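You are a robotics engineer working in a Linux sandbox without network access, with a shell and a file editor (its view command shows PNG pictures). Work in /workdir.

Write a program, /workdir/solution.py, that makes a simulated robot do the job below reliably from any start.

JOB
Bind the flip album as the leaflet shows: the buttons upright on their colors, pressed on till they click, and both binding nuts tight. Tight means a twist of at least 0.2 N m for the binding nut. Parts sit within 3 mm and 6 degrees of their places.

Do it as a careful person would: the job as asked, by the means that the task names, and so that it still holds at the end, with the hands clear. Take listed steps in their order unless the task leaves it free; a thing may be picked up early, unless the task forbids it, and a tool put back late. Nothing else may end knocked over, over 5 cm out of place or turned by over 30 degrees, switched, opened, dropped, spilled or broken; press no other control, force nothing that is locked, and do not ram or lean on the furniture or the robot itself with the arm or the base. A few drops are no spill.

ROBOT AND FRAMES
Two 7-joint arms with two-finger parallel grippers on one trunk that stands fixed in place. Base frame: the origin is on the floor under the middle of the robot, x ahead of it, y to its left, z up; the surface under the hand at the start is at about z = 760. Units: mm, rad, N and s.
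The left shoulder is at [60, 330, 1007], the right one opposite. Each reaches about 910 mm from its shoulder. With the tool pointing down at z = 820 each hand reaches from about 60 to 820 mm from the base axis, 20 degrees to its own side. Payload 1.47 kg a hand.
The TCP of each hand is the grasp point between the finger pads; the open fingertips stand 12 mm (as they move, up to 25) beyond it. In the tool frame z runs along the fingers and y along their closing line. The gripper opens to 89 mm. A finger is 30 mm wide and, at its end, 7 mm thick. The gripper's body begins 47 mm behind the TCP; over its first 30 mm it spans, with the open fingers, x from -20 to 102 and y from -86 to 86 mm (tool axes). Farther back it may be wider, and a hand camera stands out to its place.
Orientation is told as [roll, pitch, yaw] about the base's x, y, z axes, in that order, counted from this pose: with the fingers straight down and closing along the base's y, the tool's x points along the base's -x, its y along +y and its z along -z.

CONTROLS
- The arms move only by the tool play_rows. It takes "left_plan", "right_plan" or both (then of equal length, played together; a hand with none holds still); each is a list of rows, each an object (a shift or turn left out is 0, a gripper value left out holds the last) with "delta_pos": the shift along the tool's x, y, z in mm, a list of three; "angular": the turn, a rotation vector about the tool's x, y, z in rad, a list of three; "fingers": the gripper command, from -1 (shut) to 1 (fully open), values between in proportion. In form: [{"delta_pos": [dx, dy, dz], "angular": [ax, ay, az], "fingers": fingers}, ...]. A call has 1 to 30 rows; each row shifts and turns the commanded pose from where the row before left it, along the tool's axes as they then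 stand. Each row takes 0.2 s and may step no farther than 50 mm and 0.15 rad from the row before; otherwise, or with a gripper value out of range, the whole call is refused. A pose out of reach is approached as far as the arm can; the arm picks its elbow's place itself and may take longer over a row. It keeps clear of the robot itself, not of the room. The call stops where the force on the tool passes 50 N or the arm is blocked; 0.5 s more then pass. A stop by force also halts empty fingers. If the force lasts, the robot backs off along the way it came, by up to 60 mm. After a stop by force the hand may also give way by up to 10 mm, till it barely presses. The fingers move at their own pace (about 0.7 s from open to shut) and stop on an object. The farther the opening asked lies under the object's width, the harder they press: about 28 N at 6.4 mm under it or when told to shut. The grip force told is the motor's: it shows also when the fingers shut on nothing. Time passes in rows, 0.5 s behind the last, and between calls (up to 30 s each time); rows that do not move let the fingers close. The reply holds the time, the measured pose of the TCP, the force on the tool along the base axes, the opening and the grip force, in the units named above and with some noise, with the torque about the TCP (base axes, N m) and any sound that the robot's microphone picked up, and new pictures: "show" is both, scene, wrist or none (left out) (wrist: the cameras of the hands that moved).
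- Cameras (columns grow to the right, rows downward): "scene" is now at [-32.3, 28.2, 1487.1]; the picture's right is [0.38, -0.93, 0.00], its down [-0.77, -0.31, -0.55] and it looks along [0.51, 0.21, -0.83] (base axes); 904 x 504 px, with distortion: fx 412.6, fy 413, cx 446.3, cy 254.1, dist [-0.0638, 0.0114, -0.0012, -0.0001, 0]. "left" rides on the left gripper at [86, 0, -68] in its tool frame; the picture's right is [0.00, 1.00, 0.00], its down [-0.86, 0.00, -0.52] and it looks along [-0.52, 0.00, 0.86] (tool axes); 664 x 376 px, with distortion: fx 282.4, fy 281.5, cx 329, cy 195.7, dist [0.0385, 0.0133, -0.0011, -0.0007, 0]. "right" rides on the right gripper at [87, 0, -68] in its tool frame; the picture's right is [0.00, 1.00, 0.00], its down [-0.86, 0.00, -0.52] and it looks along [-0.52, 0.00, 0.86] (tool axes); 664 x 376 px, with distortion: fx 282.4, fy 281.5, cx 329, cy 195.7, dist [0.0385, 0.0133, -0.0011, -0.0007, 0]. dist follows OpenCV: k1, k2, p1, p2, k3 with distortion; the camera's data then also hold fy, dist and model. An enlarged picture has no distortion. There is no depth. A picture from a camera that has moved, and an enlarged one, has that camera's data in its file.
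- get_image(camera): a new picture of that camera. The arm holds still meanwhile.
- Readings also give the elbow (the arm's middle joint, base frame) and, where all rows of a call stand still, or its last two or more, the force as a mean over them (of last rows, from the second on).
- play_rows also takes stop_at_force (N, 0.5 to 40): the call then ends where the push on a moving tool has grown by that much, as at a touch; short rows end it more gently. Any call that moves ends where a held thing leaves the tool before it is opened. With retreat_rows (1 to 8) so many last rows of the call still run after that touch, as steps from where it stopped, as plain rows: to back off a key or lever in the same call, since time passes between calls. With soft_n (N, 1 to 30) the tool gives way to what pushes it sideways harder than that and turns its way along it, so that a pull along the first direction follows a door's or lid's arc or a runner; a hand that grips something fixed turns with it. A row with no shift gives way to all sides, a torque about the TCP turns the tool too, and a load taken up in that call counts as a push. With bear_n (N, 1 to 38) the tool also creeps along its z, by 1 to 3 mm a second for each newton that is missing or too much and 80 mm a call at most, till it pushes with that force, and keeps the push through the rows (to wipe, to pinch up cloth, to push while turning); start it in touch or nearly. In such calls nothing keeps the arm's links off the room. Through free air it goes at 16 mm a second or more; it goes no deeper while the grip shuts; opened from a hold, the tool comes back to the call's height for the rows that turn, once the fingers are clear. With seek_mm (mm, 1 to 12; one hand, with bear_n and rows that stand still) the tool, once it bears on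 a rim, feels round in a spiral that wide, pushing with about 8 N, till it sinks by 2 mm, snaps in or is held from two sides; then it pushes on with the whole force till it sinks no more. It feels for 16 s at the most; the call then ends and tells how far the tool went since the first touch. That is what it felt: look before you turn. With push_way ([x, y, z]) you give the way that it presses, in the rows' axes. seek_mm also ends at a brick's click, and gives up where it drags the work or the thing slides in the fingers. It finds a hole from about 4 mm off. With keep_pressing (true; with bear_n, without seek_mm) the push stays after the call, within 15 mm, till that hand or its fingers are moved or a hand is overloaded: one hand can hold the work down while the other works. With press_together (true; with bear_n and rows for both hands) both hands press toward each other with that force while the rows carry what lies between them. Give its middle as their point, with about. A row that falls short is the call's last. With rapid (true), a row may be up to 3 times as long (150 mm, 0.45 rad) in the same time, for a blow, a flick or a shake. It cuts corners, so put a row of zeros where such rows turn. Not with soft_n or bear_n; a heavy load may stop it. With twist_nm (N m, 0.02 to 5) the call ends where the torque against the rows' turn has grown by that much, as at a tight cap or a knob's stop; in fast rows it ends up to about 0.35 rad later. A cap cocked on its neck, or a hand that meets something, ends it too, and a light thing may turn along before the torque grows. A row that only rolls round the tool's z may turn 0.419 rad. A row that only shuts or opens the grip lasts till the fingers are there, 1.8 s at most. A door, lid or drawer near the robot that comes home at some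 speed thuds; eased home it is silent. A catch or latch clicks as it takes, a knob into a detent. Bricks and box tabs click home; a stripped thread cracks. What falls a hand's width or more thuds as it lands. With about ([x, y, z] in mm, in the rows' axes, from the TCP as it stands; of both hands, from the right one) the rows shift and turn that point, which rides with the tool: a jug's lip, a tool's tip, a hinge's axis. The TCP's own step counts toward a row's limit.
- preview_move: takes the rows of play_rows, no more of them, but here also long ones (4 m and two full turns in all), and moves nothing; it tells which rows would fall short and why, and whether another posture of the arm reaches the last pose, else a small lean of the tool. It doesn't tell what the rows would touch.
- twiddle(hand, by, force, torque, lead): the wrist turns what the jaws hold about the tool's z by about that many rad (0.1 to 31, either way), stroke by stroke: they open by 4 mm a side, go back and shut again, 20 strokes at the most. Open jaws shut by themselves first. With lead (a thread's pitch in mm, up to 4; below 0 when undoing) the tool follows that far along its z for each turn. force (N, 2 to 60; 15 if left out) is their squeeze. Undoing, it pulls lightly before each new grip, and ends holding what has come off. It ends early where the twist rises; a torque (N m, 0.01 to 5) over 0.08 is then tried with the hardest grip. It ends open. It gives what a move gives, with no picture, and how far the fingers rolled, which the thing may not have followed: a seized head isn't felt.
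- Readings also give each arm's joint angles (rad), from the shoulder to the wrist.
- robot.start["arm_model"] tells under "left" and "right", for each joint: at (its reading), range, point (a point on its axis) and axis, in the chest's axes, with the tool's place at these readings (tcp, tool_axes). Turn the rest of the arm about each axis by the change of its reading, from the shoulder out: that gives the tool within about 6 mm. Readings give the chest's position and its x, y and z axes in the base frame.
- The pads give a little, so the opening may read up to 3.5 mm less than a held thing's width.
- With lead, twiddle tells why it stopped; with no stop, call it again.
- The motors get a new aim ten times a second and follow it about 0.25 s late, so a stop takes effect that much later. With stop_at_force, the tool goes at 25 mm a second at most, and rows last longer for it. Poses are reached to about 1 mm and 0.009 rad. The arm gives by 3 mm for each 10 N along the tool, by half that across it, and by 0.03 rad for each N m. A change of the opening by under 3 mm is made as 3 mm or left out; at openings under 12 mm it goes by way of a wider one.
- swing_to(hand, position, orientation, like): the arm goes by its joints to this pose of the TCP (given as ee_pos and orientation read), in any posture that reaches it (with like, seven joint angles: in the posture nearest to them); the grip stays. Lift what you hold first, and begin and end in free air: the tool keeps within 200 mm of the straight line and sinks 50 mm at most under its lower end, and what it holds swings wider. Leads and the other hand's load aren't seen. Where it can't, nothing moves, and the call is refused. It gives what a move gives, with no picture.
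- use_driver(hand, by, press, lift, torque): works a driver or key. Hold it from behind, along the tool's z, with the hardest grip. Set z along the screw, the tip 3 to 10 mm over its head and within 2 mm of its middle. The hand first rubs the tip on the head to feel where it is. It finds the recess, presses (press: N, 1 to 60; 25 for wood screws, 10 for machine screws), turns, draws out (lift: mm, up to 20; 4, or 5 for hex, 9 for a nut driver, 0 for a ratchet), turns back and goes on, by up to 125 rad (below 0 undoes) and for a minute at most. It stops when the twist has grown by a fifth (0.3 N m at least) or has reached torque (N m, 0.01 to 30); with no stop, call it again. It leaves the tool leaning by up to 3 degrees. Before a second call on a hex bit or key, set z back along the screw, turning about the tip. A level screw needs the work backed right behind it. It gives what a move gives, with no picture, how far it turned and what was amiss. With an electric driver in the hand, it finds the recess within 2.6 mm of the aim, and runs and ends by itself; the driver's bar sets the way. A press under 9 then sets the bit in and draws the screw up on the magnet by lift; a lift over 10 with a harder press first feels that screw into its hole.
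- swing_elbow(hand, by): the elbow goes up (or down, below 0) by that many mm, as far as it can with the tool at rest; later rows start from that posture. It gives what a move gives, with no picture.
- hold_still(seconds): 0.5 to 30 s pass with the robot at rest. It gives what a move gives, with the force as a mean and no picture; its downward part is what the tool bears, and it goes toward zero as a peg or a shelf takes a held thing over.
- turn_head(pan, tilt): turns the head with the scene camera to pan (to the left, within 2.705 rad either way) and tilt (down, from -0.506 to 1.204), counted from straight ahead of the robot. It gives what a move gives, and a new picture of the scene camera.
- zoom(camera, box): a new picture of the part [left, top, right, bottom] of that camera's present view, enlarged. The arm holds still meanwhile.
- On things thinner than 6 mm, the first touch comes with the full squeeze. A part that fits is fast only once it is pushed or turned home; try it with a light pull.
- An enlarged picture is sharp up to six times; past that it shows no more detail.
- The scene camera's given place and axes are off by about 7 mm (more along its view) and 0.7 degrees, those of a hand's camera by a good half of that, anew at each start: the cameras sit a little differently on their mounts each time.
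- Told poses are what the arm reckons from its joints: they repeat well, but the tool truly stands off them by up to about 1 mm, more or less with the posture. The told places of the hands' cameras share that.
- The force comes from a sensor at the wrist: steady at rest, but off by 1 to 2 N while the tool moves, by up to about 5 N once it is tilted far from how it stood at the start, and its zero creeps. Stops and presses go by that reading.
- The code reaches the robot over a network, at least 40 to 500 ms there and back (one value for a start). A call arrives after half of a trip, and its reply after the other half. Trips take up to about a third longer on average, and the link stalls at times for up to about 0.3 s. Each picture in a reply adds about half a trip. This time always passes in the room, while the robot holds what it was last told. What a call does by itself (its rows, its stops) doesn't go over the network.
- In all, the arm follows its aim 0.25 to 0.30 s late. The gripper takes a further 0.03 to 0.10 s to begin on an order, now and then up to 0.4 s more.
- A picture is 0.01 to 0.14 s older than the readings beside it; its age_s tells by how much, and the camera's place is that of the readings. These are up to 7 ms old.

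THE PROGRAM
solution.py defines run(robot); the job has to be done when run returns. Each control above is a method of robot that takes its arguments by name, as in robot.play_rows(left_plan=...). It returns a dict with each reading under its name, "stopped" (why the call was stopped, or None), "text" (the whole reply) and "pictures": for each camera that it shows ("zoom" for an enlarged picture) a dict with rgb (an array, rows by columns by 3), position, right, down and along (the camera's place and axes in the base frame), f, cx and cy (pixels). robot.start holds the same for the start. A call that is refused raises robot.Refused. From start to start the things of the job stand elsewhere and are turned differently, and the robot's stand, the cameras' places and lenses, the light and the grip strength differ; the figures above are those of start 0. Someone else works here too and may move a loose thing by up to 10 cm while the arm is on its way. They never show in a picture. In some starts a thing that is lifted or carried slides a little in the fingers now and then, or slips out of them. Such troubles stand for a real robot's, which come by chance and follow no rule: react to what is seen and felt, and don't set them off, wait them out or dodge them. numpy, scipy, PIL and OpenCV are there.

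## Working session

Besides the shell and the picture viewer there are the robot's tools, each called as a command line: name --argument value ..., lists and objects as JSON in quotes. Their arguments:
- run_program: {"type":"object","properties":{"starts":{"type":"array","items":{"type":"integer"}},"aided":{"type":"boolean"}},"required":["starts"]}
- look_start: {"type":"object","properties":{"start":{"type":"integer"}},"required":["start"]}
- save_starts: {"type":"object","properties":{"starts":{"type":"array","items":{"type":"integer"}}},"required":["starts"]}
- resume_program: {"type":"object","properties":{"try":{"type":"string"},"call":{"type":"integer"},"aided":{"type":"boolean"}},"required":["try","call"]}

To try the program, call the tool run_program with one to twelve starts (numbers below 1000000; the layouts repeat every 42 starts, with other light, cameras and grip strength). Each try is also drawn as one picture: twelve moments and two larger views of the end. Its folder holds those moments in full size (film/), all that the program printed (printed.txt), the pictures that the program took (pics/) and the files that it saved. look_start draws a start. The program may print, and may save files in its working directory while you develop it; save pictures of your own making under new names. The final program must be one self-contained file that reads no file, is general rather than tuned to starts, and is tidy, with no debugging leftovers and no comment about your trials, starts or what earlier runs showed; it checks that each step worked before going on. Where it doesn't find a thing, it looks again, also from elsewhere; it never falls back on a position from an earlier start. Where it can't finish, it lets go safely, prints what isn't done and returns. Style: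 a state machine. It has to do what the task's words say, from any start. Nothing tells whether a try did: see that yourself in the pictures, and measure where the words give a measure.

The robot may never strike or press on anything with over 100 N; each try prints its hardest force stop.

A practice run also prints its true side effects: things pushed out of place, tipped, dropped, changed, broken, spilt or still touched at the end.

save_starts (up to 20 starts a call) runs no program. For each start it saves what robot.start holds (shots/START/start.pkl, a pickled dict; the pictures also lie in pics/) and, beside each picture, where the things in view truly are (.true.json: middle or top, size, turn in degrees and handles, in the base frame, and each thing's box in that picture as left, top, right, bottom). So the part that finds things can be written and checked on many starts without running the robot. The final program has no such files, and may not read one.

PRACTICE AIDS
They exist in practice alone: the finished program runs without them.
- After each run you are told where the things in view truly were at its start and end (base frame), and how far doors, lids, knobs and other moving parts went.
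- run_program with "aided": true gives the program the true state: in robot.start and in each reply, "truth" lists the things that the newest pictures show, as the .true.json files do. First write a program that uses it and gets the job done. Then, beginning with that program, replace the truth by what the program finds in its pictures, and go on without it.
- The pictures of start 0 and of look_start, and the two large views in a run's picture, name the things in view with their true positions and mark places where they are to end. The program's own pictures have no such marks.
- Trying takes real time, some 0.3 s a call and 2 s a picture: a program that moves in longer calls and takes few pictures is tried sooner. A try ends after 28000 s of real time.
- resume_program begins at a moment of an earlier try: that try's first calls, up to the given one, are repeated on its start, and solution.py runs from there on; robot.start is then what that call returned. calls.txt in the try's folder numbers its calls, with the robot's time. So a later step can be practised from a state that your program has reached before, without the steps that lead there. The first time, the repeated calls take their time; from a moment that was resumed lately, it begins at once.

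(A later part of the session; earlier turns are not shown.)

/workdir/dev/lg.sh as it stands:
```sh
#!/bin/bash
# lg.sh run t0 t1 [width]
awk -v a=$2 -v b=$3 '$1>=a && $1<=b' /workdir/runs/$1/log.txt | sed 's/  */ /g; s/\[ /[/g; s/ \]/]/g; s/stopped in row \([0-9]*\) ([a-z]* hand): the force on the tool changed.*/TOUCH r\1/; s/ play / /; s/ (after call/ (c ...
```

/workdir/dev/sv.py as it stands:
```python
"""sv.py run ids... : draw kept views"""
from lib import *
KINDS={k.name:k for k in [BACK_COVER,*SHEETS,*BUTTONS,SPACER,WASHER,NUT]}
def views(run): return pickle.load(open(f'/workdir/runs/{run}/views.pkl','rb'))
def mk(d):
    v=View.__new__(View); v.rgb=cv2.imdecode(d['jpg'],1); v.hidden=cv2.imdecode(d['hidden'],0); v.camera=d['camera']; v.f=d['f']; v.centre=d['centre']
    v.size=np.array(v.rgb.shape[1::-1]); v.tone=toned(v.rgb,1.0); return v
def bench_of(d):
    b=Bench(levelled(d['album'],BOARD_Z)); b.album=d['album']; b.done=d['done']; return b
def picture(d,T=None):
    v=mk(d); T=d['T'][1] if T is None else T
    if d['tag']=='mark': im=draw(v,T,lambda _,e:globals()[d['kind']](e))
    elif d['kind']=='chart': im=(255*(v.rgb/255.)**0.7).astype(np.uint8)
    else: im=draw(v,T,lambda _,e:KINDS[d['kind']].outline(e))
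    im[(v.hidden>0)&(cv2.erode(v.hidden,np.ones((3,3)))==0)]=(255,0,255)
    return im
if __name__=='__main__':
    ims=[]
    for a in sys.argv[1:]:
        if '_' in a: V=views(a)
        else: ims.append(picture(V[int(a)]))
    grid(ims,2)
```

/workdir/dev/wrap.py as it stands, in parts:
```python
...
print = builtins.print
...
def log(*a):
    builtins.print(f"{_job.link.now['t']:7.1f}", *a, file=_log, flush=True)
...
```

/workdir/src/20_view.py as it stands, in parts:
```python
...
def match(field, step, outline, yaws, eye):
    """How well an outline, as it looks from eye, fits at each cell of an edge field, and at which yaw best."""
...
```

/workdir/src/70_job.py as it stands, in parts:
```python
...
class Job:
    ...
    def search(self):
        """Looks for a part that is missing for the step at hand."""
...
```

View /workdir/pics/m.png

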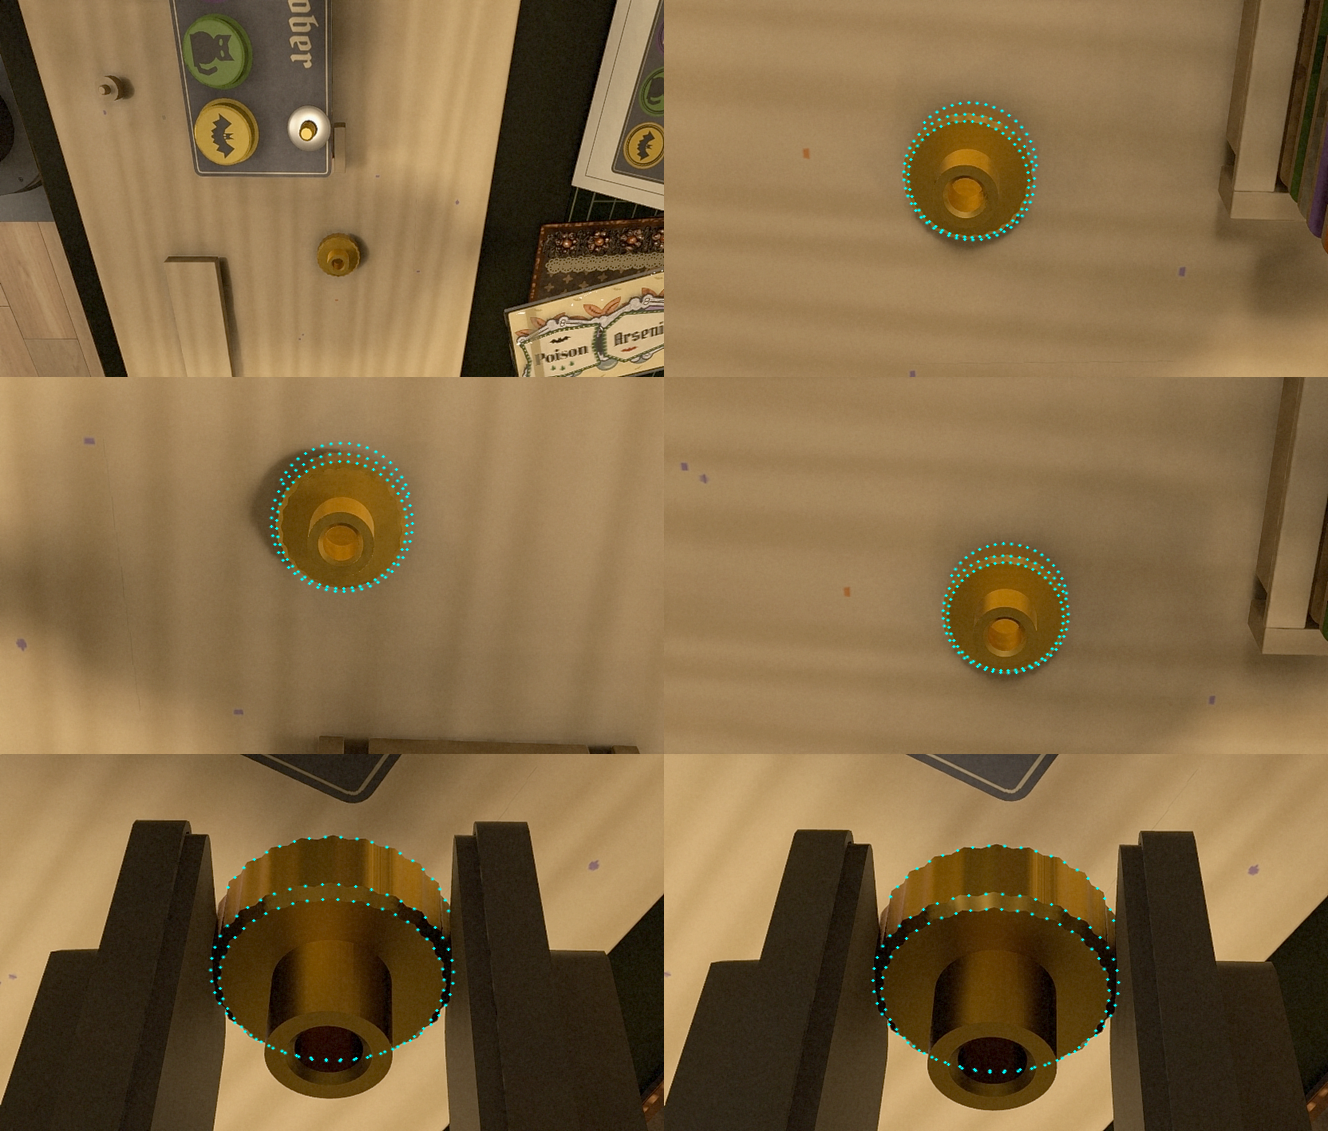

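```bash
cd /workdir; dev/lg.sh 033_start17 505 605 200 | grep -v "CHOOSE\|RECOVER" | cut -c1-200 | head -70; dev/lg.sh 033_start17 743 775 200 | grep -v "CHOOSE\|RECOVER" | head -30
```

```text
 507.0 c242 r 4 [536.5 -236.7 829.] [-0. 0.18 1.57] F [0.2 0.5 0.3] w 25.9 0.0 
 509.6 c243 r 8 3.0 [536.9 -236.4 820.9] [-0. 0.18 1.57] F [-0.2 0.2 0.7] w 25.9 0.0 
 512.1 c244 r 8 3.0 [537.4 -236.1 811.4] [-0. 0.18 1.57] F [-0.1 -0.1 0.6] w 25.9 0.0 
 514.6 c245 r 8 3.0 [537.5 -236.1 799.] [-0. 0.18 1.57] F [-0.2 -0.3 0.6] w 25.9 0.1 
 516.5 c246 r 1 [537.5 -236.1 799.2] [-0. 0.18 1.57] F [-0.2 -0.2 0.7] w 14.0 28.3 
 518.1 c247 r 3 [536.8 -236.1 810.8] [-0. 0.18 1.57] F [0.2 0.1 0.6] w 14.0 28.1 
 518.1 CARRY step 8 (c 247)
 524.5 c248 r 27 [607.8 53.9 869.6] [-0. 0.18 -1.57] F [0.2 -0.2 0.7] w 14.0 27.7 q [-2.2 -0.8 2.6] 
 524.5 ALIGN step 8 (c 248)
 524.5 measure#46 spacer 0.76 shift [-0.04 -0.15 -0.37] turn [0.11 -0.48 -0.13] [607.73 58.16 849.86] yaw 179.8 lean [0. 0.4] | err [0.71 -0.84 -2.14] true yaw 90.0 tilt 1
 524.5 mark#47 0.88 shift [-0.35 -0.43 -0.]
 524.5 mark#48 0.91 shift [0.44 -0.96 0.]
 524.5 album shift [0.31 -0.78 -0.81] [625.86 80.01 779.99] yaw -0.3 lean [0. 0.]
 524.5 INSERT step 8 (c 253)
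 530.3 c254 r 4 [645.9 75.2 869.6] [0.01 0.18 -1.57] F [-0.2 0.1 0.6] w 14.0 28.2 
 532.8 c255 r 8 3.0 [645.7 76. 864.2] [0.01 0.17 -1.57] F [0.1 0.3 0.4] w 14.0 27.8 
 534.7 c256 r 5 3.0 [645.5 75.8 860.3] [0.01 0.17 -1.57] F [-0.2 0.3 0.2] w 14.0 28.0 
 537.3 c257 r 9 3.0 [646.1 76.7 857.2] [0.01 0.17 -1.57] F [-0.2 0.3 0.8] w 14.0 27.9 TOUCH r8
 537.3 !! SETBACK the spacer did not go on
 538.9 c258 r 3 [646. 75.7 878.5] [0.01 0.17 -1.57] F [0. 0.1 0.3] w 14.0 28.5 
 540.2 c259 swin r 0 [645.6 75.6 878.2] [0.01 0.18 -1.57] F [-0.3 0. 0.2] w 14.0 28.0 q [-2.4 -0.9 2.8] 
 547.1 c260 r 30 [329.1 -540.5 1058.1] [-0.01 0. -2.8] F [-0.3 0.3 0.6] w 14.0 27.4 q [-2.7 0.8 2.3] 
 547.1 CARRY step 8 (c 260)
 554.0 c261 r 29 [606.2 53.9 868.1] [0.01 0.18 -1.57] F [-0.2 -0.1 0.5] w 14.0 28.2 q [-2.2 -0.8 2.5] 
 554.0 ALIGN step 8 (c 261)
 554.0 measure#49 spacer 0.77 shift [-0.18 -0.06 -0.09] turn [0.01 -0.33 -0.08] [606.21 58.18 848.8] yaw 179.9 lean [0.1 0.4] | err [1.19 -0.81 -1.2] true yaw 90.0 tilt 0
 554.0 mark#50 0.88 shift [0.91 0.17 -0.]
 554.0 mark#51 0.92 shift [0.67 0.18 0.]
 554.0 album shift [0.79 0.12 0.01] [626.65 80.13 780.01] yaw -0.1 lean [0. 0.]
 554.0 INSERT step 8 (c 266)
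 559.7 c267 r 4 [645.4 75.7 867.7] [0.01 0.18 -1.57] F [-0.1 -0.1 0.3] w 14.0 27.7 
 561.9 c268 r 6 3.0 [646.4 75.6 863.5] [0.01 0.17 -1.57] F [-0.2 -0.1 0.8] w 14.0 27.9 
 563.8 c269 r 5 3.0 [646.3 75.8 860.6] [0.01 0.17 -1.57] F [0.1 0.1 0.8] w 14.0 27.6 
 566.2 c270 r 9 3.0 [646.1 76.1 857.3] [0.01 0.17 -1.57] F [-0.6 0.2 1.4] w 14.0 27.7 TOUCH r8
 566.2 !! SETBACK the spacer did not go on
 567.8 c271 r 3 [646.4 75.8 878.7] [0.02 0.17 -1.57] F [0. 0. -0.3] w 14.0 27.8 
 569.2 c272 swin r 0 [646.4 76. 878.4] [0.01 0.17 -1.57] F [0. 0.1 0.1] w 14.0 27.9 q [-2.4 -0.9 2.7] 
 576.1 c273 r 30 [328.6 -539.1 1060.] [0. 0. -2.79] F [0.4 0.1 0.6] w 14.0 28.2 q [-2.7 0.8 2.4] 
 576.1 CARRY step 8 (c 273)
 583.0 c274 r 29 [606.8 54.3 868.7] [0.02 0.17 -1.57] F [-0.1 0. 0.8] w 14.0 28.1 q [-2.2 -0.8 2.6] 
 583.0 ALIGN step 8 (c 274)
 583.0 measure#52 spacer 0.79 shift [-0.12 -0.14 -0.4] turn [0.27 -0.35 -0.1] [607.04 58.34 849.] yaw 179.9 lean [-0.4 0.3] | err [1.03 -0.68 -2.] true yaw 90.0 tilt 0
 583.0 mark#53 0.89 shift [-0.43 0.25 -0.]
 583.0 mark#54 0.91 shift [-0.38 0.12 0.]
 583.0 album shift [-0.33 0.12 -0.2] [626.31 80.25 779.81] yaw -0.1 lean [0. 0.]
 583.0 INSERT step 8 (c 279)
 588.9 c280 r 4 [645.8 74.8 868.6] [0.02 0.18 -1.56] F [0.5 -0.3 0.1] w 14.0 27.7 
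 591.4 c281 r 7 3.0 [646.6 75.4 864.] [0.02 0.17 -1.56] F [0.3 0.3 0.6] w 14.0 27.3 
 593.4 c282 r 5 3.0 [645.9 75.6 860.7] [0.02 0.17 -1.57] F [0. 0. 0.7] w 14.0 28.0 
 595.5 c283 r 8 3.0 [646.1 75.6 857.6] [0.02 0.17 -1.57] F [-0.4 -0.3 1.] w 14.0 27.0 TOUCH r6
 595.5 !! SETBACK the spacer did not go on
 597.1 c284 r 3 [645.7 75.2 879.] [0.02 0.17 -1.57] F [0.1 0.1 0.6] w 14.0 27.6 
 598.5 c285 swin r 0 [645.9 75. 878.7] [0.02 0.17 -1.57] F [-0.1 0. 0.5] w 14.0 27.6 q [-2.4 -0.9 2.7] 
 743.4 c348 r 9 3.0 [645.5 75.9 856.2] [0.04 0.17 -1.56] F [-0.2 0.4 0.] w 14.0 28.3 TOUCH r8
 743.4 !! SETBACK the spacer did not go on
 744.9 c349 r 3 [646.4 75.4 878.4] [0.04 0.17 -1.56] F [-0.1 0.4 0.] w 14.0 27.8 
 746.3 c350 swin r 0 [646. 75.5 878.2] [0.04 0.17 -1.56] F [-0.4 -0.1 0.7] w 14.0 28.1 q [-2.3 -0.9 2.6] 
 753.2 c351 r 30 [326.3 -538.8 1057.6] [0. 0. -2.79] F [0.4 0.2 0.4] w 14.0 27.6 q [-2.7 0.8 2.4] 
 753.2 CARRY step 8 (c 351)
 760.7 c352 r 28 [601.4 47.2 870.3] [0.04 0.18 -1.56] F [-0.1 0.3 0.5] w 14.0 28.3 q [-2.1 -0.7 2.5] 
 760.7 ALIGN step 8 (c 352)
 760.7 measure#70 spacer 0.78 shift [-0.15 -0.12 -0.35] turn [0.2 -0.1 -0.08] [602.02 51.01 850.78] yaw 179.9 lean [-0. 0.] | err [0.02 0.01 -2.22] true yaw 90.0 tilt 1
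 760.7 mark#71 0.91 shift [0.24 -0.52 -0.]
 760.7 mark#72 0.91 shift [0.15 -0.8 0.]
 760.7 album shift [0.37 -0.81 -0.42] [625.96 80.27 779.25] yaw -0.1 lean [0. 0.]
 760.7 INSERT step 8 (c 357)
 767.0 c358 r 5 [645.4 77.6 870.7] [0.04 0.18 -1.56] F [0.1 -0.2 0.6] w 14.0 28.0 
 770.3 c359 r 8 3.0 [645.1 78.8 863.3] [0.04 0.17 -1.56] F [0. 0. 0.7] w 14.0 27.7 
 772.2 c360 r 5 3.0 [645.2 78.8 858.9] [0.04 0.18 -1.56] F [0.1 -0.1 0.4] w 14.0 28.2 
 775.0 c361 r 9 3.0 [644.9 77.3 852.2] [0.04 0.17 -1.56] F [-0.1 -0.5 0.6] w 14.0 27.6 
 775.0 SLIDE step 8 (c 361)
```

```bash
cd /workdir/dev; cat > b1.py <<'EOF'
import sys,glob,re,numpy as np
from collections import defaultdict
np.set_printoptions(precision=2,suppress=True,linewidth=200)
def vec(s): return np.array([float(x) for x in s.split()])
R=defaultdict(list)
for run in sys.argv[1:]:
  for d in sorted(glob.glob(f'/workdir/runs/{run}_start*')):
    L=open(d+'/log.txt').read().split('\n'); state=None; rec=None; home=None
    for i,l in enumerate(L):
        m=re.search(r' c\d+ play (\w) \d+ \S* ?\[([^]]*)\] \[([^]]*)\]',l)
        if m: hand,pos,ori=m[1],vec(m[2]),vec(m[3])
        m=re.match(r'\s*[\d.]+ ([A-Z_]+) step (\d+)',l)
        if m: state,step=m[1],int(m[2])
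        if state=='ALIGN':
            m=re.search(r'measure#\d+ (.*?) \d\.\d\d .*err \[([^]]*)\]',l)
            if m: rec=dict(kind=m[1].split()[-1],err=vec(m[2]),hand=hand,yaw=ori[2],pitch=ori[1],step=step,run=d.split('/')[-1])
            m=re.search(r'album shift \[[^]]*\] \[([^]]*)\]',l)
            if m and rec:
                a=vec(m[1])
                if home is None: home=np.array([round((a[0]-25)/50)*50+25,round((a[1]-30)/50)*50+30,780.8])
                rec['alb']=a-home
                rec['miss']=any('did not go on' in x for x in L[i:i+8])
                c,s=np.cos(rec['yaw']),np.sin(rec['yaw'])
                e=rec['err']-rec['alb']; rec['rel']=np.array([c*e[0]+s*e[1],-s*e[0]+c*e[1],e[2]])
                R[rec['kind']].append(rec); rec=None
for k,v in R.items():
    a=np.array([r['rel'] for r in v]); print(k,len(v),'mean',a.mean(0),'sd',a.std(0))
    for key in sorted({(r['run'],r['hand']) for r in v}):
        w=[r for r in v if (r['run'],r['hand'])==key]
        if k=='spacer': print('   ',key,' '.join(f"{r['step']}{'!' if r['miss'] else ''}:p{r['pitch']:.2f}({r['rel'][0]:.1f},{r['rel'][1]:.1f},{r['rel'][2]:.1f})" for r in w))
EOF
python b1.py 028 033
```

```text
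spacer 65 mean [ 0.35 -0.1  -0.84] sd [0.48 0.5  0.5 ]
    ('028_start1', 'l') 0:p0.00(0.6,0.2,-0.2) 2:p-0.00(-0.3,0.2,-0.7) 4:p-0.00(-0.2,0.1,-0.2) 6:p0.00(-0.7,-0.2,-1.0) 8:p0.00(-0.1,0.7,-0.5)
    ('028_start5', 'r') 0:p0.18(-0.1,-0.4,-1.0) 2:p0.18(0.9,-0.8,-1.0) 4:p0.18(1.1,-0.8,-1.0) 6:p0.18(0.6,-0.5,0.2) 8:p0.18(0.4,-0.5,-0.5)
    ('028_start7', 'r') 0:p-0.00(1.1,0.7,-1.1) 2:p-0.00(-0.0,0.3,-0.2) 4:p0.00(0.3,1.2,-0.7) 6:p-0.00(-0.5,1.0,-0.7) 8!:p-0.00(-0.1,-0.7,-0.6) 8:p0.00(0.1,-0.0,-0.1)
    ('033_start11', 'l') 0:p0.00(1.4,-0.1,-1.6) 2:p0.00(1.0,-0.5,-1.7) 4:p-0.00(0.3,-0.0,-0.7) 6:p0.00(0.6,0.5,-1.9) 8:p-0.00(0.7,0.4,-1.6)
    ('033_start12', 'l') 0:p0.00(0.3,-0.1,-0.7) 2:p0.18(-0.2,-0.5,-0.5) 4:p0.00(0.7,0.0,-0.5) 6:p-0.00(0.2,-1.0,-0.2) 8:p-0.01(0.1,0.1,0.1)
    ('033_start13', 'l') 0:p0.18(0.2,0.2,-0.3) 2:p0.08(0.2,0.3,-0.7) 4:p0.08(0.1,0.0,-0.4) 6:p0.00(1.0,0.3,-0.9) 8:p0.00(1.0,-0.1,-0.3)
    ('033_start17', 'r') 0:p0.18(0.4,-0.7,-1.2) 2:p0.18(0.9,-0.3,-1.5) 4:p0.18(0.8,0.4,-1.4) 6:p0.18(0.5,-0.2,-0.2) 8!:p0.18(0.8,-0.2,-1.3) 8!:p0.18(0.9,-0.5,-0.4) 8!:p0.17(0.9,-0.3,-1.0) 8!:p0.17(0.3,-0.3,-0.4) 8!:p0.18(0.7,-0.3,-0.3) 8!:p0.17(0.3,-0.6,-0.6) 8!:p0.18(0.6,-1.2,-0.8) 8!:p0.17(1.2,-0.9,-2.2) 8:p0.18(0.2,-0.9,-0.7)
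    ('033_start3', 'l') 0:p0.00(0.6,-0.4,-1.0) 2:p-0.00(0.7,-0.7,-0.7) 4:p0.00(-0.6,0.5,-1.1) 6:p0.00(-0.0,0.6,-1.0) 8:p0.00(0.5,-0.2,-0.9)
    ('033_start4', 'l') 0:p0.00(-0.2,0.2,-1.3) 2:p0.00(0.8,0.2,-1.2) 4:p0.00(0.7,0.2,-1.7) 6:p0.00(0.1,-0.4,-1.5) 8!:p0.00(0.2,-0.6,-0.8) 8:p0.00(0.4,0.1,-0.7)
    ('033_start49', 'r') 0:p0.00(0.5,-0.4,-1.4) 2:p0.00(0.2,-0.5,-0.8) 4:p0.00(0.2,0.4,-0.8) 6:p-0.01(-0.2,1.0,-1.5) 8:p0.00(-0.6,0.4,-1.0)
    ('033_start6', 'l') 0:p-0.00(0.2,-0.1,-0.9) 2:p0.00(-0.5,-0.2,-0.7) 4:p0.00(0.3,-0.7,-1.4) 6:p0.18(-0.2,0.3,-0.3) 8:p-0.00(0.5,-0.1,-1.0)
page 45 mean [-0.2  -0.03  0.48] sd [0.47 0.56 1.92]
cover 11 mean [ 0.   -0.2   0.61] sd [0.47 0.47 0.24]
button 44 mean [ 0.55  0.27 -0.76] sd [0.84 0.63 0.34]
washer 24 mean [0.27 0.15 0.15] sd [0.52 0.59 0.46]
```

```bash
cd /workdir; dev/lg.sh 033_start4 366 400 200 | grep -v "CHOOSE\|RECOVER"; dev/lg.sh 028_start7 456 490 200 | grep -v "CHOOSE\|RECOVER"; dev/lg.sh 033_start17 600 745 200 | grep "TOUCH"; cd dev; python sv.py 033_start17 46 47 48 39
```

```text
 368.8 c218 l 17 [533.5 251.7 868.1] [0. 0. 1.57] F [-0.5 -0.4 -0.4] w 14.0 16.4 q [-0.2 0.2 0.3] 
 368.8 ALIGN step 8 (c 218)
 368.8 measure#46 spacer 0.83 shift [0.03 0.31 -0.44] turn [0.44 0.28 -0.05] [533.45 252.35 848.5] yaw -0.2 lean [0.4 0.4] | err [-0.57 0.37 -1.5] true yaw -90.0 tilt 1
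 368.8 mark#47 0.90 shift [-0.26 0.41 0.]
 368.8 mark#48 0.72 shift [-0.3 0.45 0.]
 368.8 album shift [-0.26 0.38 0.06] [473.85 230.14 780.07] yaw -0.2 lean [0. 0.]
 368.8 INSERT step 8 (c 223)
 373.1 c224 l 4 [492.9 229.9 867.8] [0. 0. 1.57] F [0.3 -0.5 -0.3] w 14.0 16.7 
 375.0 c225 l 6 3.0 [494.1 230.3 863.1] [-0.01 -0. 1.57] F [-0.2 -0.2 -0.3] w 14.0 16.5 
 376.6 c226 l 5 3.0 [493.8 230. 860.3] [-0.01 -0. 1.57] F [-0.3 0.1 -0.3] w 14.0 16.9 
 379.1 c227 l 9 3.0 [494.5 229.7 856.6] [-0.01 0.01 1.57] F [-0.6 -0.3 -0.1] w 14.0 16.0 TOUCH r9
 379.1 !! SETBACK the spacer did not go on
 380.4 c228 l 3 [493.7 229.9 877.6] [-0.01 0.01 1.57] F [-0.6 -0.1 -0.2] w 14.0 15.9 
 380.4 CARRY step 8 (c 228)
 381.8 c229 l 3 [533.4 252.6 868.5] [0. 0. 1.57] F [0.1 -0.3 0.1] w 14.0 16.3 
 381.8 ALIGN step 8 (c 229)
 381.8 measure#49 spacer 0.83 shift [0.05 0.59 -0.72] turn [0.42 0.28 -0.05] [533.45 253.29 848.88] yaw -0.2 lean [0.5 0.6] | err [-0.59 0.32 -1.12] true yaw -90.0 tilt 1
 381.8 mark#50 0.91 shift [0.64 -0.13 0.]
 381.8 mark#51 0.73 shift [0.53 0.08 0.]
 381.8 album shift [0.69 -0.23 0.28] [474.54 229.91 780.35] yaw -0.1 lean [0. 0.]
 381.8 INSERT step 8 (c 234)
 386.0 c235 l 4 [493.8 230.5 868.5] [-0.01 -0. 1.56] F [-0.3 -0.4 -0.9] w 14.0 16.5 
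 387.9 c236 l 6 3.0 [494.4 230.2 864.7] [-0.01 0.01 1.56] F [0. 0.1 0.1] w 14.0 16.5 
 389.9 c237 l 6 3.0 [494.1 230.2 860.5] [-0.01 0.01 1.56] F [-0.4 -0.5 -0.1] w 14.0 16.3 
 392.4 c238 l 9 3.0 [494.6 230.1 853.8] [-0.01 0.01 1.56] F [0. -0.2 -0.3] w 14.0 16.5 
 392.4 SLIDE step 8 (c 238)
 394.7 c239 l 8 4.0 [494.2 230.3 839.2] [-0.01 0.01 1.56] F [-0.3 -0.2 0.] w 14.0 16.4 
 396.9 c240 l 8 4.0 [494.8 230.2 837.4] [-0.01 0.01 1.56] F [-0.3 -0.2 1.2] w 14.0 16.4 TOUCH r8
 396.9 LET_GO step 8 (c 240)
 398.0 c241 l 1 [494.9 229.8 837.4] [-0.01 0. 1.56] F [-0.1 -0.3 1.] w 18.3 0.1 
 399.5 c242 l 4 [494.2 229.6 862.4] [-0.01 -0. 1.56] F [-0.5 -0.4 -0.1] w 18.3 0.1 
 399.5 CHECK step 8 (c 242)
 459.4 c270 r 16 [630.1 2.1 868.3] [0. -0. 1.57] F [-0.4 -0.4 0.3] w 14.0 18.4 
 459.4 ALIGN step 8 (c 270)
 459.4 measure#57 spacer 0.76 shift [0.1 0.64 0.05] turn [0.46 0.11 0.1] [630.16 3.03 849.2] yaw 0.0 lean [0.8 0.2] | err [2.14 1.07 1.2] true yaw -90.0 tilt 2
 459.4 mark#58 0.83 shift [1.36 0.52 0.]
 459.4 mark#59 0.74 shift [1.63 1.83 0.]
 459.4 album shift [1.95 0.13 1.75] [576.46 -18.85 782.55] yaw -0.0 lean [0. 0.]
 459.4 INSERT step 8 (c 275)
 463.3 c276 r 4 [597.1 -18.8 867.8] [-0.01 0. 1.57] F [0.2 -0.3 0.5] w 14.0 18.4 
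 464.8 c277 r 4 3.0 [597.2 -18.8 866.8] [-0.01 0. 1.57] F [0. -0.1 0.1] w 14.0 17.8 
 466.6 c278 r 6 3.0 [596.1 -18.8 862.8] [-0.01 0. 1.57] F [0.1 -0.4 0.1] w 14.0 18.3 
 468.6 c279 r 8 3.0 [596.4 -19.1 859.3] [-0.01 0. 1.57] F [-0.5 -0.3 0.4] w 14.0 18.6 TOUCH r7
 468.6 !! SETBACK the spacer did not go on
 469.9 c280 r 3 [596. -18.9 880.2] [-0.01 0. 1.57] F [-0.1 0. -0.1] w 14.0 18.4 
 469.9 CARRY step 8 (c 280)
 471.4 c281 r 3 [633. 3.7 867.8] [-0.01 0. 1.57] F [0. -0.5 0.2] w 14.0 18.7 
 471.4 ALIGN step 8 (c 281)
 471.4 measure#60 spacer 0.81 shift [-0.03 0.52 -0.72] turn [0.37 -0.03 0.15] [633.17 4.48 848.7] yaw 0.2 lean [0.4 -0.1] | err [1.17 0.5 1.7] true yaw -90.0 tilt 1
 471.4 mark#61 0.86 shift [-0.31 -0.68 0.]
 471.4 mark#62 0.81 shift [-0.39 -0.65 0.]
 471.4 album shift [-0.34 -0.71 0.05] [576.13 -19.57 782.59] yaw 0.0 lean [0. 0.]
 471.4 INSERT step 8 (c 286)
 474.5 c287 r 4 [595.9 -19.9 868.3] [-0.01 0.01 1.57] F [0.1 -0.1 -0.1] w 14.0 18.8 
 475.8 c288 r 3 3.0 [595.8 -19.5 866.1] [-0.01 0.01 1.57] F [0.1 -0.3 0.3] w 14.0 18.6 
 477.4 c289 r 5 3.0 [595.7 -19.7 863.2] [-0.02 0. 1.57] F [0. -0.3 0.] w 14.0 18.2 
 479.6 c290 r 8 3.0 [596.3 -19.6 854.5] [-0.02 0. 1.57] F [0. -0.1 0.2] w 14.0 18.0 
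 479.6 SLIDE step 8 (c 290)
 482.1 c291 r 9 4.0 [596.6 -19.9 840.9] [-0.02 0. 1.57] F [0.2 0. 0.3] w 14.0 18.4 
 484.1 c292 r 7 4.0 [596.9 -19.8 840.6] [-0.01 0. 1.57] F [0.1 -0.5 1.1] w 14.0 19.1 TOUCH r7
 484.1 LET_GO step 8 (c 292)
 485.1 c293 r 1 [596.8 -19.7 840.7] [-0.01 0. 1.57] F [0.1 -0.1 0.7] w 18.5 0.1 
 486.6 c294 r 4 [596.1 -19.4 864.7] [-0.01 0. 1.57] F [-0.1 0. 0.1] w 17.9 0.1 
 486.6 CHECK step 8 (c 294)
 488.1 c295 r 4 [595.8 0.6 929.3] [-0.01 0. 1.57] F [0. -0.1 0.2] w 70.0 0.0 
 488.1 measure#63 spacer 0.91 shift [1.46 1.68 -2.29] turn [-0.48 0.48 -0.12] [597.58 -17.89 817.5] yaw -0.1 lean [-0.5 0.5] | err [2.56 2.09 -0.5] true yaw -90.0 tilt 0
 625.3 c296 r 9 3.0 [645.9 77.4 857.3] [0.02 0.17 -1.57] F [-0.9 -0.3 1.3] w 14.0 28.3 TOUCH r8
 654.7 c309 r 9 3.0 [645.5 75.8 857.2] [0.03 0.18 -1.57] F [-0.5 -0.1 1.] w 14.0 27.9 TOUCH r8
 683.8 c322 r 9 3.0 [646.8 76.1 857.9] [0.04 0.18 -1.56] F [0. -0.1 1.3] w 14.0 27.5 TOUCH r8
 713.8 c335 r 9 3.0 [644.2 77.3 857.1] [0.03 0.17 -1.57] F [-0.1 -0.5 1.1] w 14.0 27.9 TOUCH r8
 743.4 c348 r 9 3.0 [645.5 75.9 856.2] [0.04 0.17 -1.56] F [-0.2 0.4 0.] w 14.0 28.3 TOUCH r8
```

View /workdir/pics/m.png

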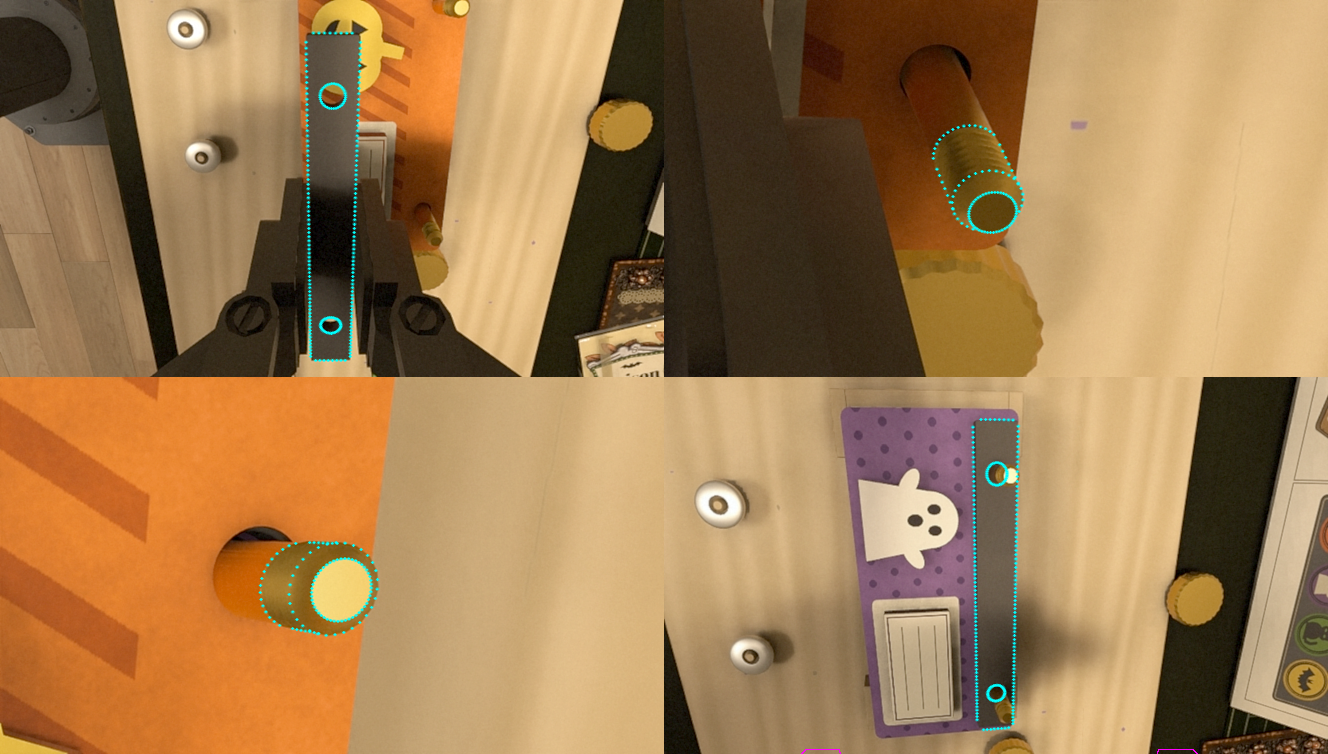

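```bash
cd /workdir; f(){ dev/lg.sh $1 $2 $3 190 | grep -v "CHOOSE\|RECOVER\|plan\|CARRY\|mark\|swin" | sed 's/ Tz .*//'; echo; }; f 033_start4 735 757; f 033_start6 937 960; f 033_start3 621 645 | grep "TOUCH\|album\|SETB\|3.0 \["; f 033_start11 668 690| grep "TOUCH\|album\|SETB\|3.0 \["; f 033_start4 925 990
```

```text
 735.0 c428 l 30 [503.6 218.6 880.8] [0. 0. -2.16] F [0. 0.3 -0.5] w 25.0 19.5 q [-1. 0.3 1.3]
 737.7 c429 l 10 [499.6 261.1 880.8] [0. -0. -0.79] F [-0.5 0.1 -0.9] w 25.0 19.1
 737.7 ALIGN step 16 (c 429)
 737.7 measure#86 nut 0.89 shift [-0.04 0.05 -1.12] turn [0.42 -0.19 0.32] [499.79 261.02 863.18] yaw -59.6 lean [0. -0.8] 
 737.7 album shift [-0.24 -0.85 -1.25] [474.95 228.93 779.5] yaw 0.1 lean [0. 0.]
 737.7 INSERT step 16 (c 432)
 740.0 c433 l 1 [494.7 270.1 880.4] [-0.01 0. -0.79] F [-0.3 0. -0.7] w 25.0 19.5
 741.9 c434 l 6 3.0 [495. 269.4 876.3] [-0.01 0. -0.79] F [-0.2 0.1 -0.3] w 25.0 19.5
 743.6 c435 l 5 3.0 [495. 269.2 874.4] [-0.01 0. -0.79] F [-0.5 -0.1 -1.] w 25.0 19.7
 745.5 c436 l 8 3.0 [495.4 269.3 869.6] [-0.01 0.01 -0.79] F [-1.1 1.4 -1.] w 25.0 19.0
 745.5 !! SETBACK the nut did not go on
 746.9 c437 l 3 [495.4 268.8 891.2] [-0.01 0.01 -0.8] F [-0.4 0.3 -0.9] w 25.0 19.5
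 748.0 c438 l 2 [509.9 269.5 882.5] [-0.01 0.01 -0.79] F [-0.4 -0.2 -0.7] w 25.0 19.8
 748.0 ALIGN step 16 (c 438)
 748.0 measure#89 nut 0.89 shift [0.09 -0.1 -0.07] turn [-0.8 2.65 -0.04] [509.98 269.29 864.8] yaw -60.0 lean [1.9 1.9] 
 748.0 album shift [0.29 0.09 0.11] [475.24 229.02 779.61] yaw -0.2 lean [0. 0.]
 748.0 INSERT step 16 (c 441)
 750.5 c442 l 2 [494.5 269.8 881.8] [-0. -0.04 -0.79] F [-0.3 0. -0.7] w 25.0 19.6
 752.8 c443 l 8 3.0 [494.6 269.4 877.5] [-0. -0.04 -0.79] F [-0.3 0. -0.6] w 25.0 19.6
 754.7 c444 l 6 3.0 [494.4 269.6 874.2] [-0. -0.04 -0.79] F [-0.7 -0.1 -0.6] w 25.0 19.5

 938.0 c482 l 30 [553.1 96. 868.1] [0.01 0. -2.16] F [0.1 -0.5 0.3] w 24.8 26.8 q [0.7 0.4 -0.3]
 940.3 c483 l 8 [544.1 135.2 880.4] [0. -0.01 -1.06] F [-0.3 -0.4 0.5] w 24.8 27.4
 940.3 ALIGN step 17 (c 483)
 940.3 measure#91 nut 0.89 shift [0.02 0.11 -0.99] turn [-0.42 -0.43 -0.39] [544.5 134.64 863.24] yaw -60.8 lean [-0.8 0.] 
 940.3 album shift [0.12 -0.98 0.] [524.92 179.11 779.8] yaw -0.1 lean [0. 0.]
 940.3 INSERT step 17 (c 485)
 942.0 c486 l 1 [543.9 139.6 880.1] [0.01 0. -1.05] F [0. -0.2 0.5] w 24.8 27.2
 943.7 c487 l 5 3.0 [543.9 139.4 876.2] [0.01 0. -1.04] F [-0.4 -0.4 0.6] w 24.8 27.5
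 945.3 c488 l 5 3.0 [544.1 139.3 874.] [0.01 0. -1.04] F [-0.5 -0.3 0.9] w 24.8 27.5
 947.2 c489 l 8 3.0 [544.7 139.4 869.6] [0.01 0. -1.04] F [-1. -0.2 1.3] w 24.8 27.1
 947.2 !! SETBACK the nut did not go on
 948.5 c490 l 3 [544.5 139.7 891.4] [0.01 0.01 -1.04] F [-0.1 -0.6 0.8] w 24.8 27.5
 949.6 c491 l 2 [544.4 129.9 882.] [0.01 0.01 -1.04] F [-0.5 0.3 0.7] w 24.8 27.2
 949.6 ALIGN step 17 (c 491)
 949.6 measure#93 nut 0.88 shift [0.01 -0.01 -0.02] turn [0.02 -0.01 -0.03] [544.79 129.62 864.81] yaw -60.1 lean [0.2 0.1] 
 949.6 album shift [-0.02 -0.01 0.] [524.9 179.09 779.8] yaw -0.1 lean [0. 0.]
 949.6 INSERT step 17 (c 493)
 951.3 c494 l 1 [544.1 139. 881.7] [0.01 0.01 -1.04] F [-0.2 -0.5 1.] w 24.8 27.4
 953.6 c495 l 8 3.0 [544.3 139.5 876.6] [0.01 0.01 -1.04] F [-0.5 -0.1 0.5] w 24.8 27.9
 955.2 c496 l 5 3.0 [544.2 139.7 873.1] [0.01 0.01 -1.04] F [-0.4 -0.5 0.1] w 24.8 27.2
 958.0 c497 l 9 3.0 [544.3 140.1 867.4] [0.01 0.01 -1.04] F [-0.3 0.8 0.3] w 24.8 27.4
 958.0 START_NUT step 17 (c 497)

 623.4 album shift [0.16 -0.14 0.01] [426.33 229.4 780.69] yaw 0.1 lean [0. 0.]
 627.6 c388 l 9 3.0 [446.6 269.6 862.1] [-0.01 -0.01 2.88] F [-0.2 0.8 0.3] w 16.3 17.3 
 629.2 c389 l 5 3.0 [447.3 269.8 860.] [-0.01 -0.01 2.88] F [-0.1 0.8 0.2] w 16.3 16.8 
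 631.4 c390 l 8 3.0 [447.4 269.1 855.] [-0.01 -0.01 2.88] F [-0.7 0.5 0.3] w 16.0 15.6 TOUCH r8
 631.4 !! SETBACK the washer did not go on
 633.9 album shift [-0.37 0.16 0.07] [425.96 229.57 780.76] yaw 0.1 lean [0. 0.]
 638.4 c397 l 9 3.0 [446.9 269.7 862.1] [-0.01 0. 2.88] F [-0.1 0.8 0.2] w 16.0 15.4 
 640.0 c398 l 5 3.0 [446.5 269.5 858.8] [-0.01 0. 2.88] F [-0.3 0.8 0.1] w 16.0 15.5 
 642.4 c399 l 9 3.0 [447.2 269.4 851.4] [-0.01 0. 2.88] F [-0.2 0.7 0.2] w 16.0 15.7 
 669.2 album shift [-0.05 0.49 -0.46] [425.95 179.57 780.39] yaw 0.2 lean [0. 0.]
 674.0 c381 l 6 3.0 [449. 145.3 862.3] [-0.01 0.01 1.05] F [0.1 -0.2 -0.1] w 15.6 19.0 
 675.8 c382 l 5 3.0 [449.1 145. 859.3] [-0.01 0.01 1.05] F [-0.1 -0.2 0.] w 15.6 18.4 
 678.0 c383 l 8 3.0 [449.5 144.4 855.4] [-0. 0. 1.06] F [-0.4 0.3 -0.5] w 15.6 18.3 TOUCH r7
 678.0 !! SETBACK the washer did not go on
 681.1 album shift [0.06 0.36 -0.02] [426.01 179.93 780.36] yaw 0.1 lean [0. 0.]
 686.1 c390 l 7 3.0 [448.2 145.2 863.3] [-0.01 0.01 1.05] F [0.2 -0.3 -0.1] w 15.6 18.9 
 688.1 c391 l 6 3.0 [448.7 145.3 859.4] [-0.01 0.01 1.05] F [0.1 -0.5 -0.2] w 15.6 18.4 
 925.8 c479 l 5 [486.2 286.9 953.6] [0. 0. 2.03] F [-0.2 0.2 -0.6] w 69.4 0.0
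 925.8 measure#92 nut 0.84 shift [-0.28 -0.07 1.61] turn [-0.2 0.29 -2.87] [495.13 268.86 845.42] yaw -3.1 lean [-0.2 0.3] 
 925.8 LOOK step 17 (c 480)
 930.4 c481 l 17 [530.6 42.8 895.5] [0. -0. -0.1] F [0.2 0.1 0.] w 69.4 0.0 q [-0. 0.4 0.6]
 930.4 measure#93 nut 0.91 shift [4. 0.87 -1.45] turn [0.08 -0.3 -0.34] [516.05 46.1 785.4] yaw -5.7 lean [0.1 -0.3] 
 930.4 PICK step 17 (c 482)
 932.7 c483 l 4 [514.6 46. 830.6] [0. 0. -0.11] F [-0.3 -0.4 -0.5] w 36.3 0.0
 935.2 c484 l 9 3.0 [516.3 46.4 824.1] [0. 0. -0.11] F [-0.1 0. -0.3] w 36.3 0.1
 937.5 c485 l 8 3.0 [515.7 46.1 813.1] [0. 0. -0.1] F [0.1 0.1 -0.1] w 36.3 0.1
 940.1 c486 l 9 3.0 [516. 46. 801.4] [0. 0. -0.1] F [-0.5 -0.1 -0.5] w 36.3 0.0
 941.2 c487 l 1 [516.1 46. 801.4] [0. 0. -0.1] F [-0.6 -0.1 -0.4] w 17.6 0.0
 942.3 c488 l 1 [516.1 46. 801.4] [0. 0. -0.1] F [-0.4 -0.1 -0.4] w 36.3 0.1
 942.3 !! SETBACK the fingers did not get hold of the nut
 943.9 c489 l 4 [515.7 46.3 830.7] [0. 0. -0.1] F [-0.7 -0.1 -0.2] w 36.3 0.0
 943.9 LOOK step 17 (c 489)
 945.7 c490 l 5 [534.2 54.4 897.4] [0. -0. 0.43] F [-0.2 0.5 0.] w 69.4 0.1
 945.7 measure#94 nut 0.00 shift [-12.89 -8.26 0.] turn [0. 0. 5.] [502.54 37.88 786.9] yaw -0.7 lean [0. 0.] 
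 949.5 c492 l 13 [506.7 64.8 897.3] [0. -0. 1.99] F [-0.3 0.3 -0.4] w 69.4 0.1 q [0.2 0.3 0.4]
 949.5 measure#95 nut 0.05 shift [-4.24 11.29 1.18] turn [4. -1.07 -4.88] [511.18 57.42 788.07] yaw -10.6 lean [3.8 -1.6] 
 949.5 !! SETBACK the nut is not where it was seen
 949.5 SEARCH step 17 (c 493)
 951.8 c494 l 5 [514.6 65.9 956.3] [-0. -0. 1.57] F [-0.5 -0.3 -0.5] w 69.4 0.1
 951.8 sightings#96 1 of 1 missing []
 951.8 nut 0.85 [85.22 -137.48 23.44] yaw -4.9 lean [1.5 -0.6]
 951.8 LOOK step 17 (c 495)
 955.0 c496 l 10 [576.7 100.6 896.7] [0. 0. 0.43] F [-0.5 -0.1 0.1] w 69.4 0.1
 955.0 measure#97 nut 0.83 shift [-0.1 1.47 -1.46] turn [0.01 -0.1 0.7] [558.19 94.45 785.48] yaw -4.6 lean [0. -0.1] 
 955.0 PICK step 17 (c 497)
 957.4 c498 l 4 [558.4 94.1 831.3] [0. 0. 0.45] F [-0.3 -0.2 0.] w 36.3 0.1
 959.9 c499 l 9 3.0 [558.8 94.2 823.5] [0. 0. 0.45] F [-0.2 -0.1 0.2] w 36.3 0.1
 962.4 c500 l 9 3.0 [557.9 94.5 812.6] [-0.01 -0. 0.45] F [-0.2 0.1 0.] w 36.3 0.0
 965.0 c501 l 9 3.0 [558.5 94.1 801.4] [-0.01 -0. 0.44] F [-0.6 -0.2 -0.2] w 36.3 0.0
 966.3 c502 l 1 [558.5 94.1 801.2] [-0.01 -0. 0.44] F [-0.6 -0.1 -0.1] w 25.0 19.5
 967.6 c503 l 3 [557.9 94.9 813.6] [-0.01 -0. 0.44] F [-0.4 0. -0.4] w 25.0 19.7
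 974.4 c504 l 30 [516.2 169. 867.5] [0. -0. -1.88] F [-0.7 0.5 -1.] w 25.0 19.9 q [0.4 0.2 -0.1]
 976.6 c505 l 8 [505.1 189.3 880.4] [-0. -0. -0.79] F [-0.7 0.1 0.] w 25.0 19.6
 976.6 ALIGN step 17 (c 505)
 976.6 measure#98 nut 0.88 shift [-0.07 0.02 -1.43] turn [0.55 -0.02 0.18] [504.83 189.49 863.5] yaw -74.6 lean [0.4 -0.6] 
 976.6 album shift [-0.51 0.94 -0.] [474.73 229.97 779.61] yaw -0.2 lean [0. 0.]
 976.6 INSERT step 17 (c 507)
 978.5 c508 l 1 [494.5 189.2 879.8] [-0.01 0. -0.8] F [-0.3 0.7 -0.7] w 25.0 20.2
 980.4 c509 l 6 3.0 [495.6 189.6 876.] [-0.01 0. -0.8] F [-0.4 0.3 -0.5] w 25.0 19.4
 982.1 c510 l 5 3.0 [495.6 189.8 872.3] [-0.01 0. -0.8] F [-0.1 0. -0.1] w 25.0 19.6
 984.6 c511 l 9 3.0 [495.5 189.7 866.8] [-0.02 0.01 -0.8] F [-1.1 0.9 2.1] w 25.0 19.9
 984.6 START_NUT step 17 (c 511)
```

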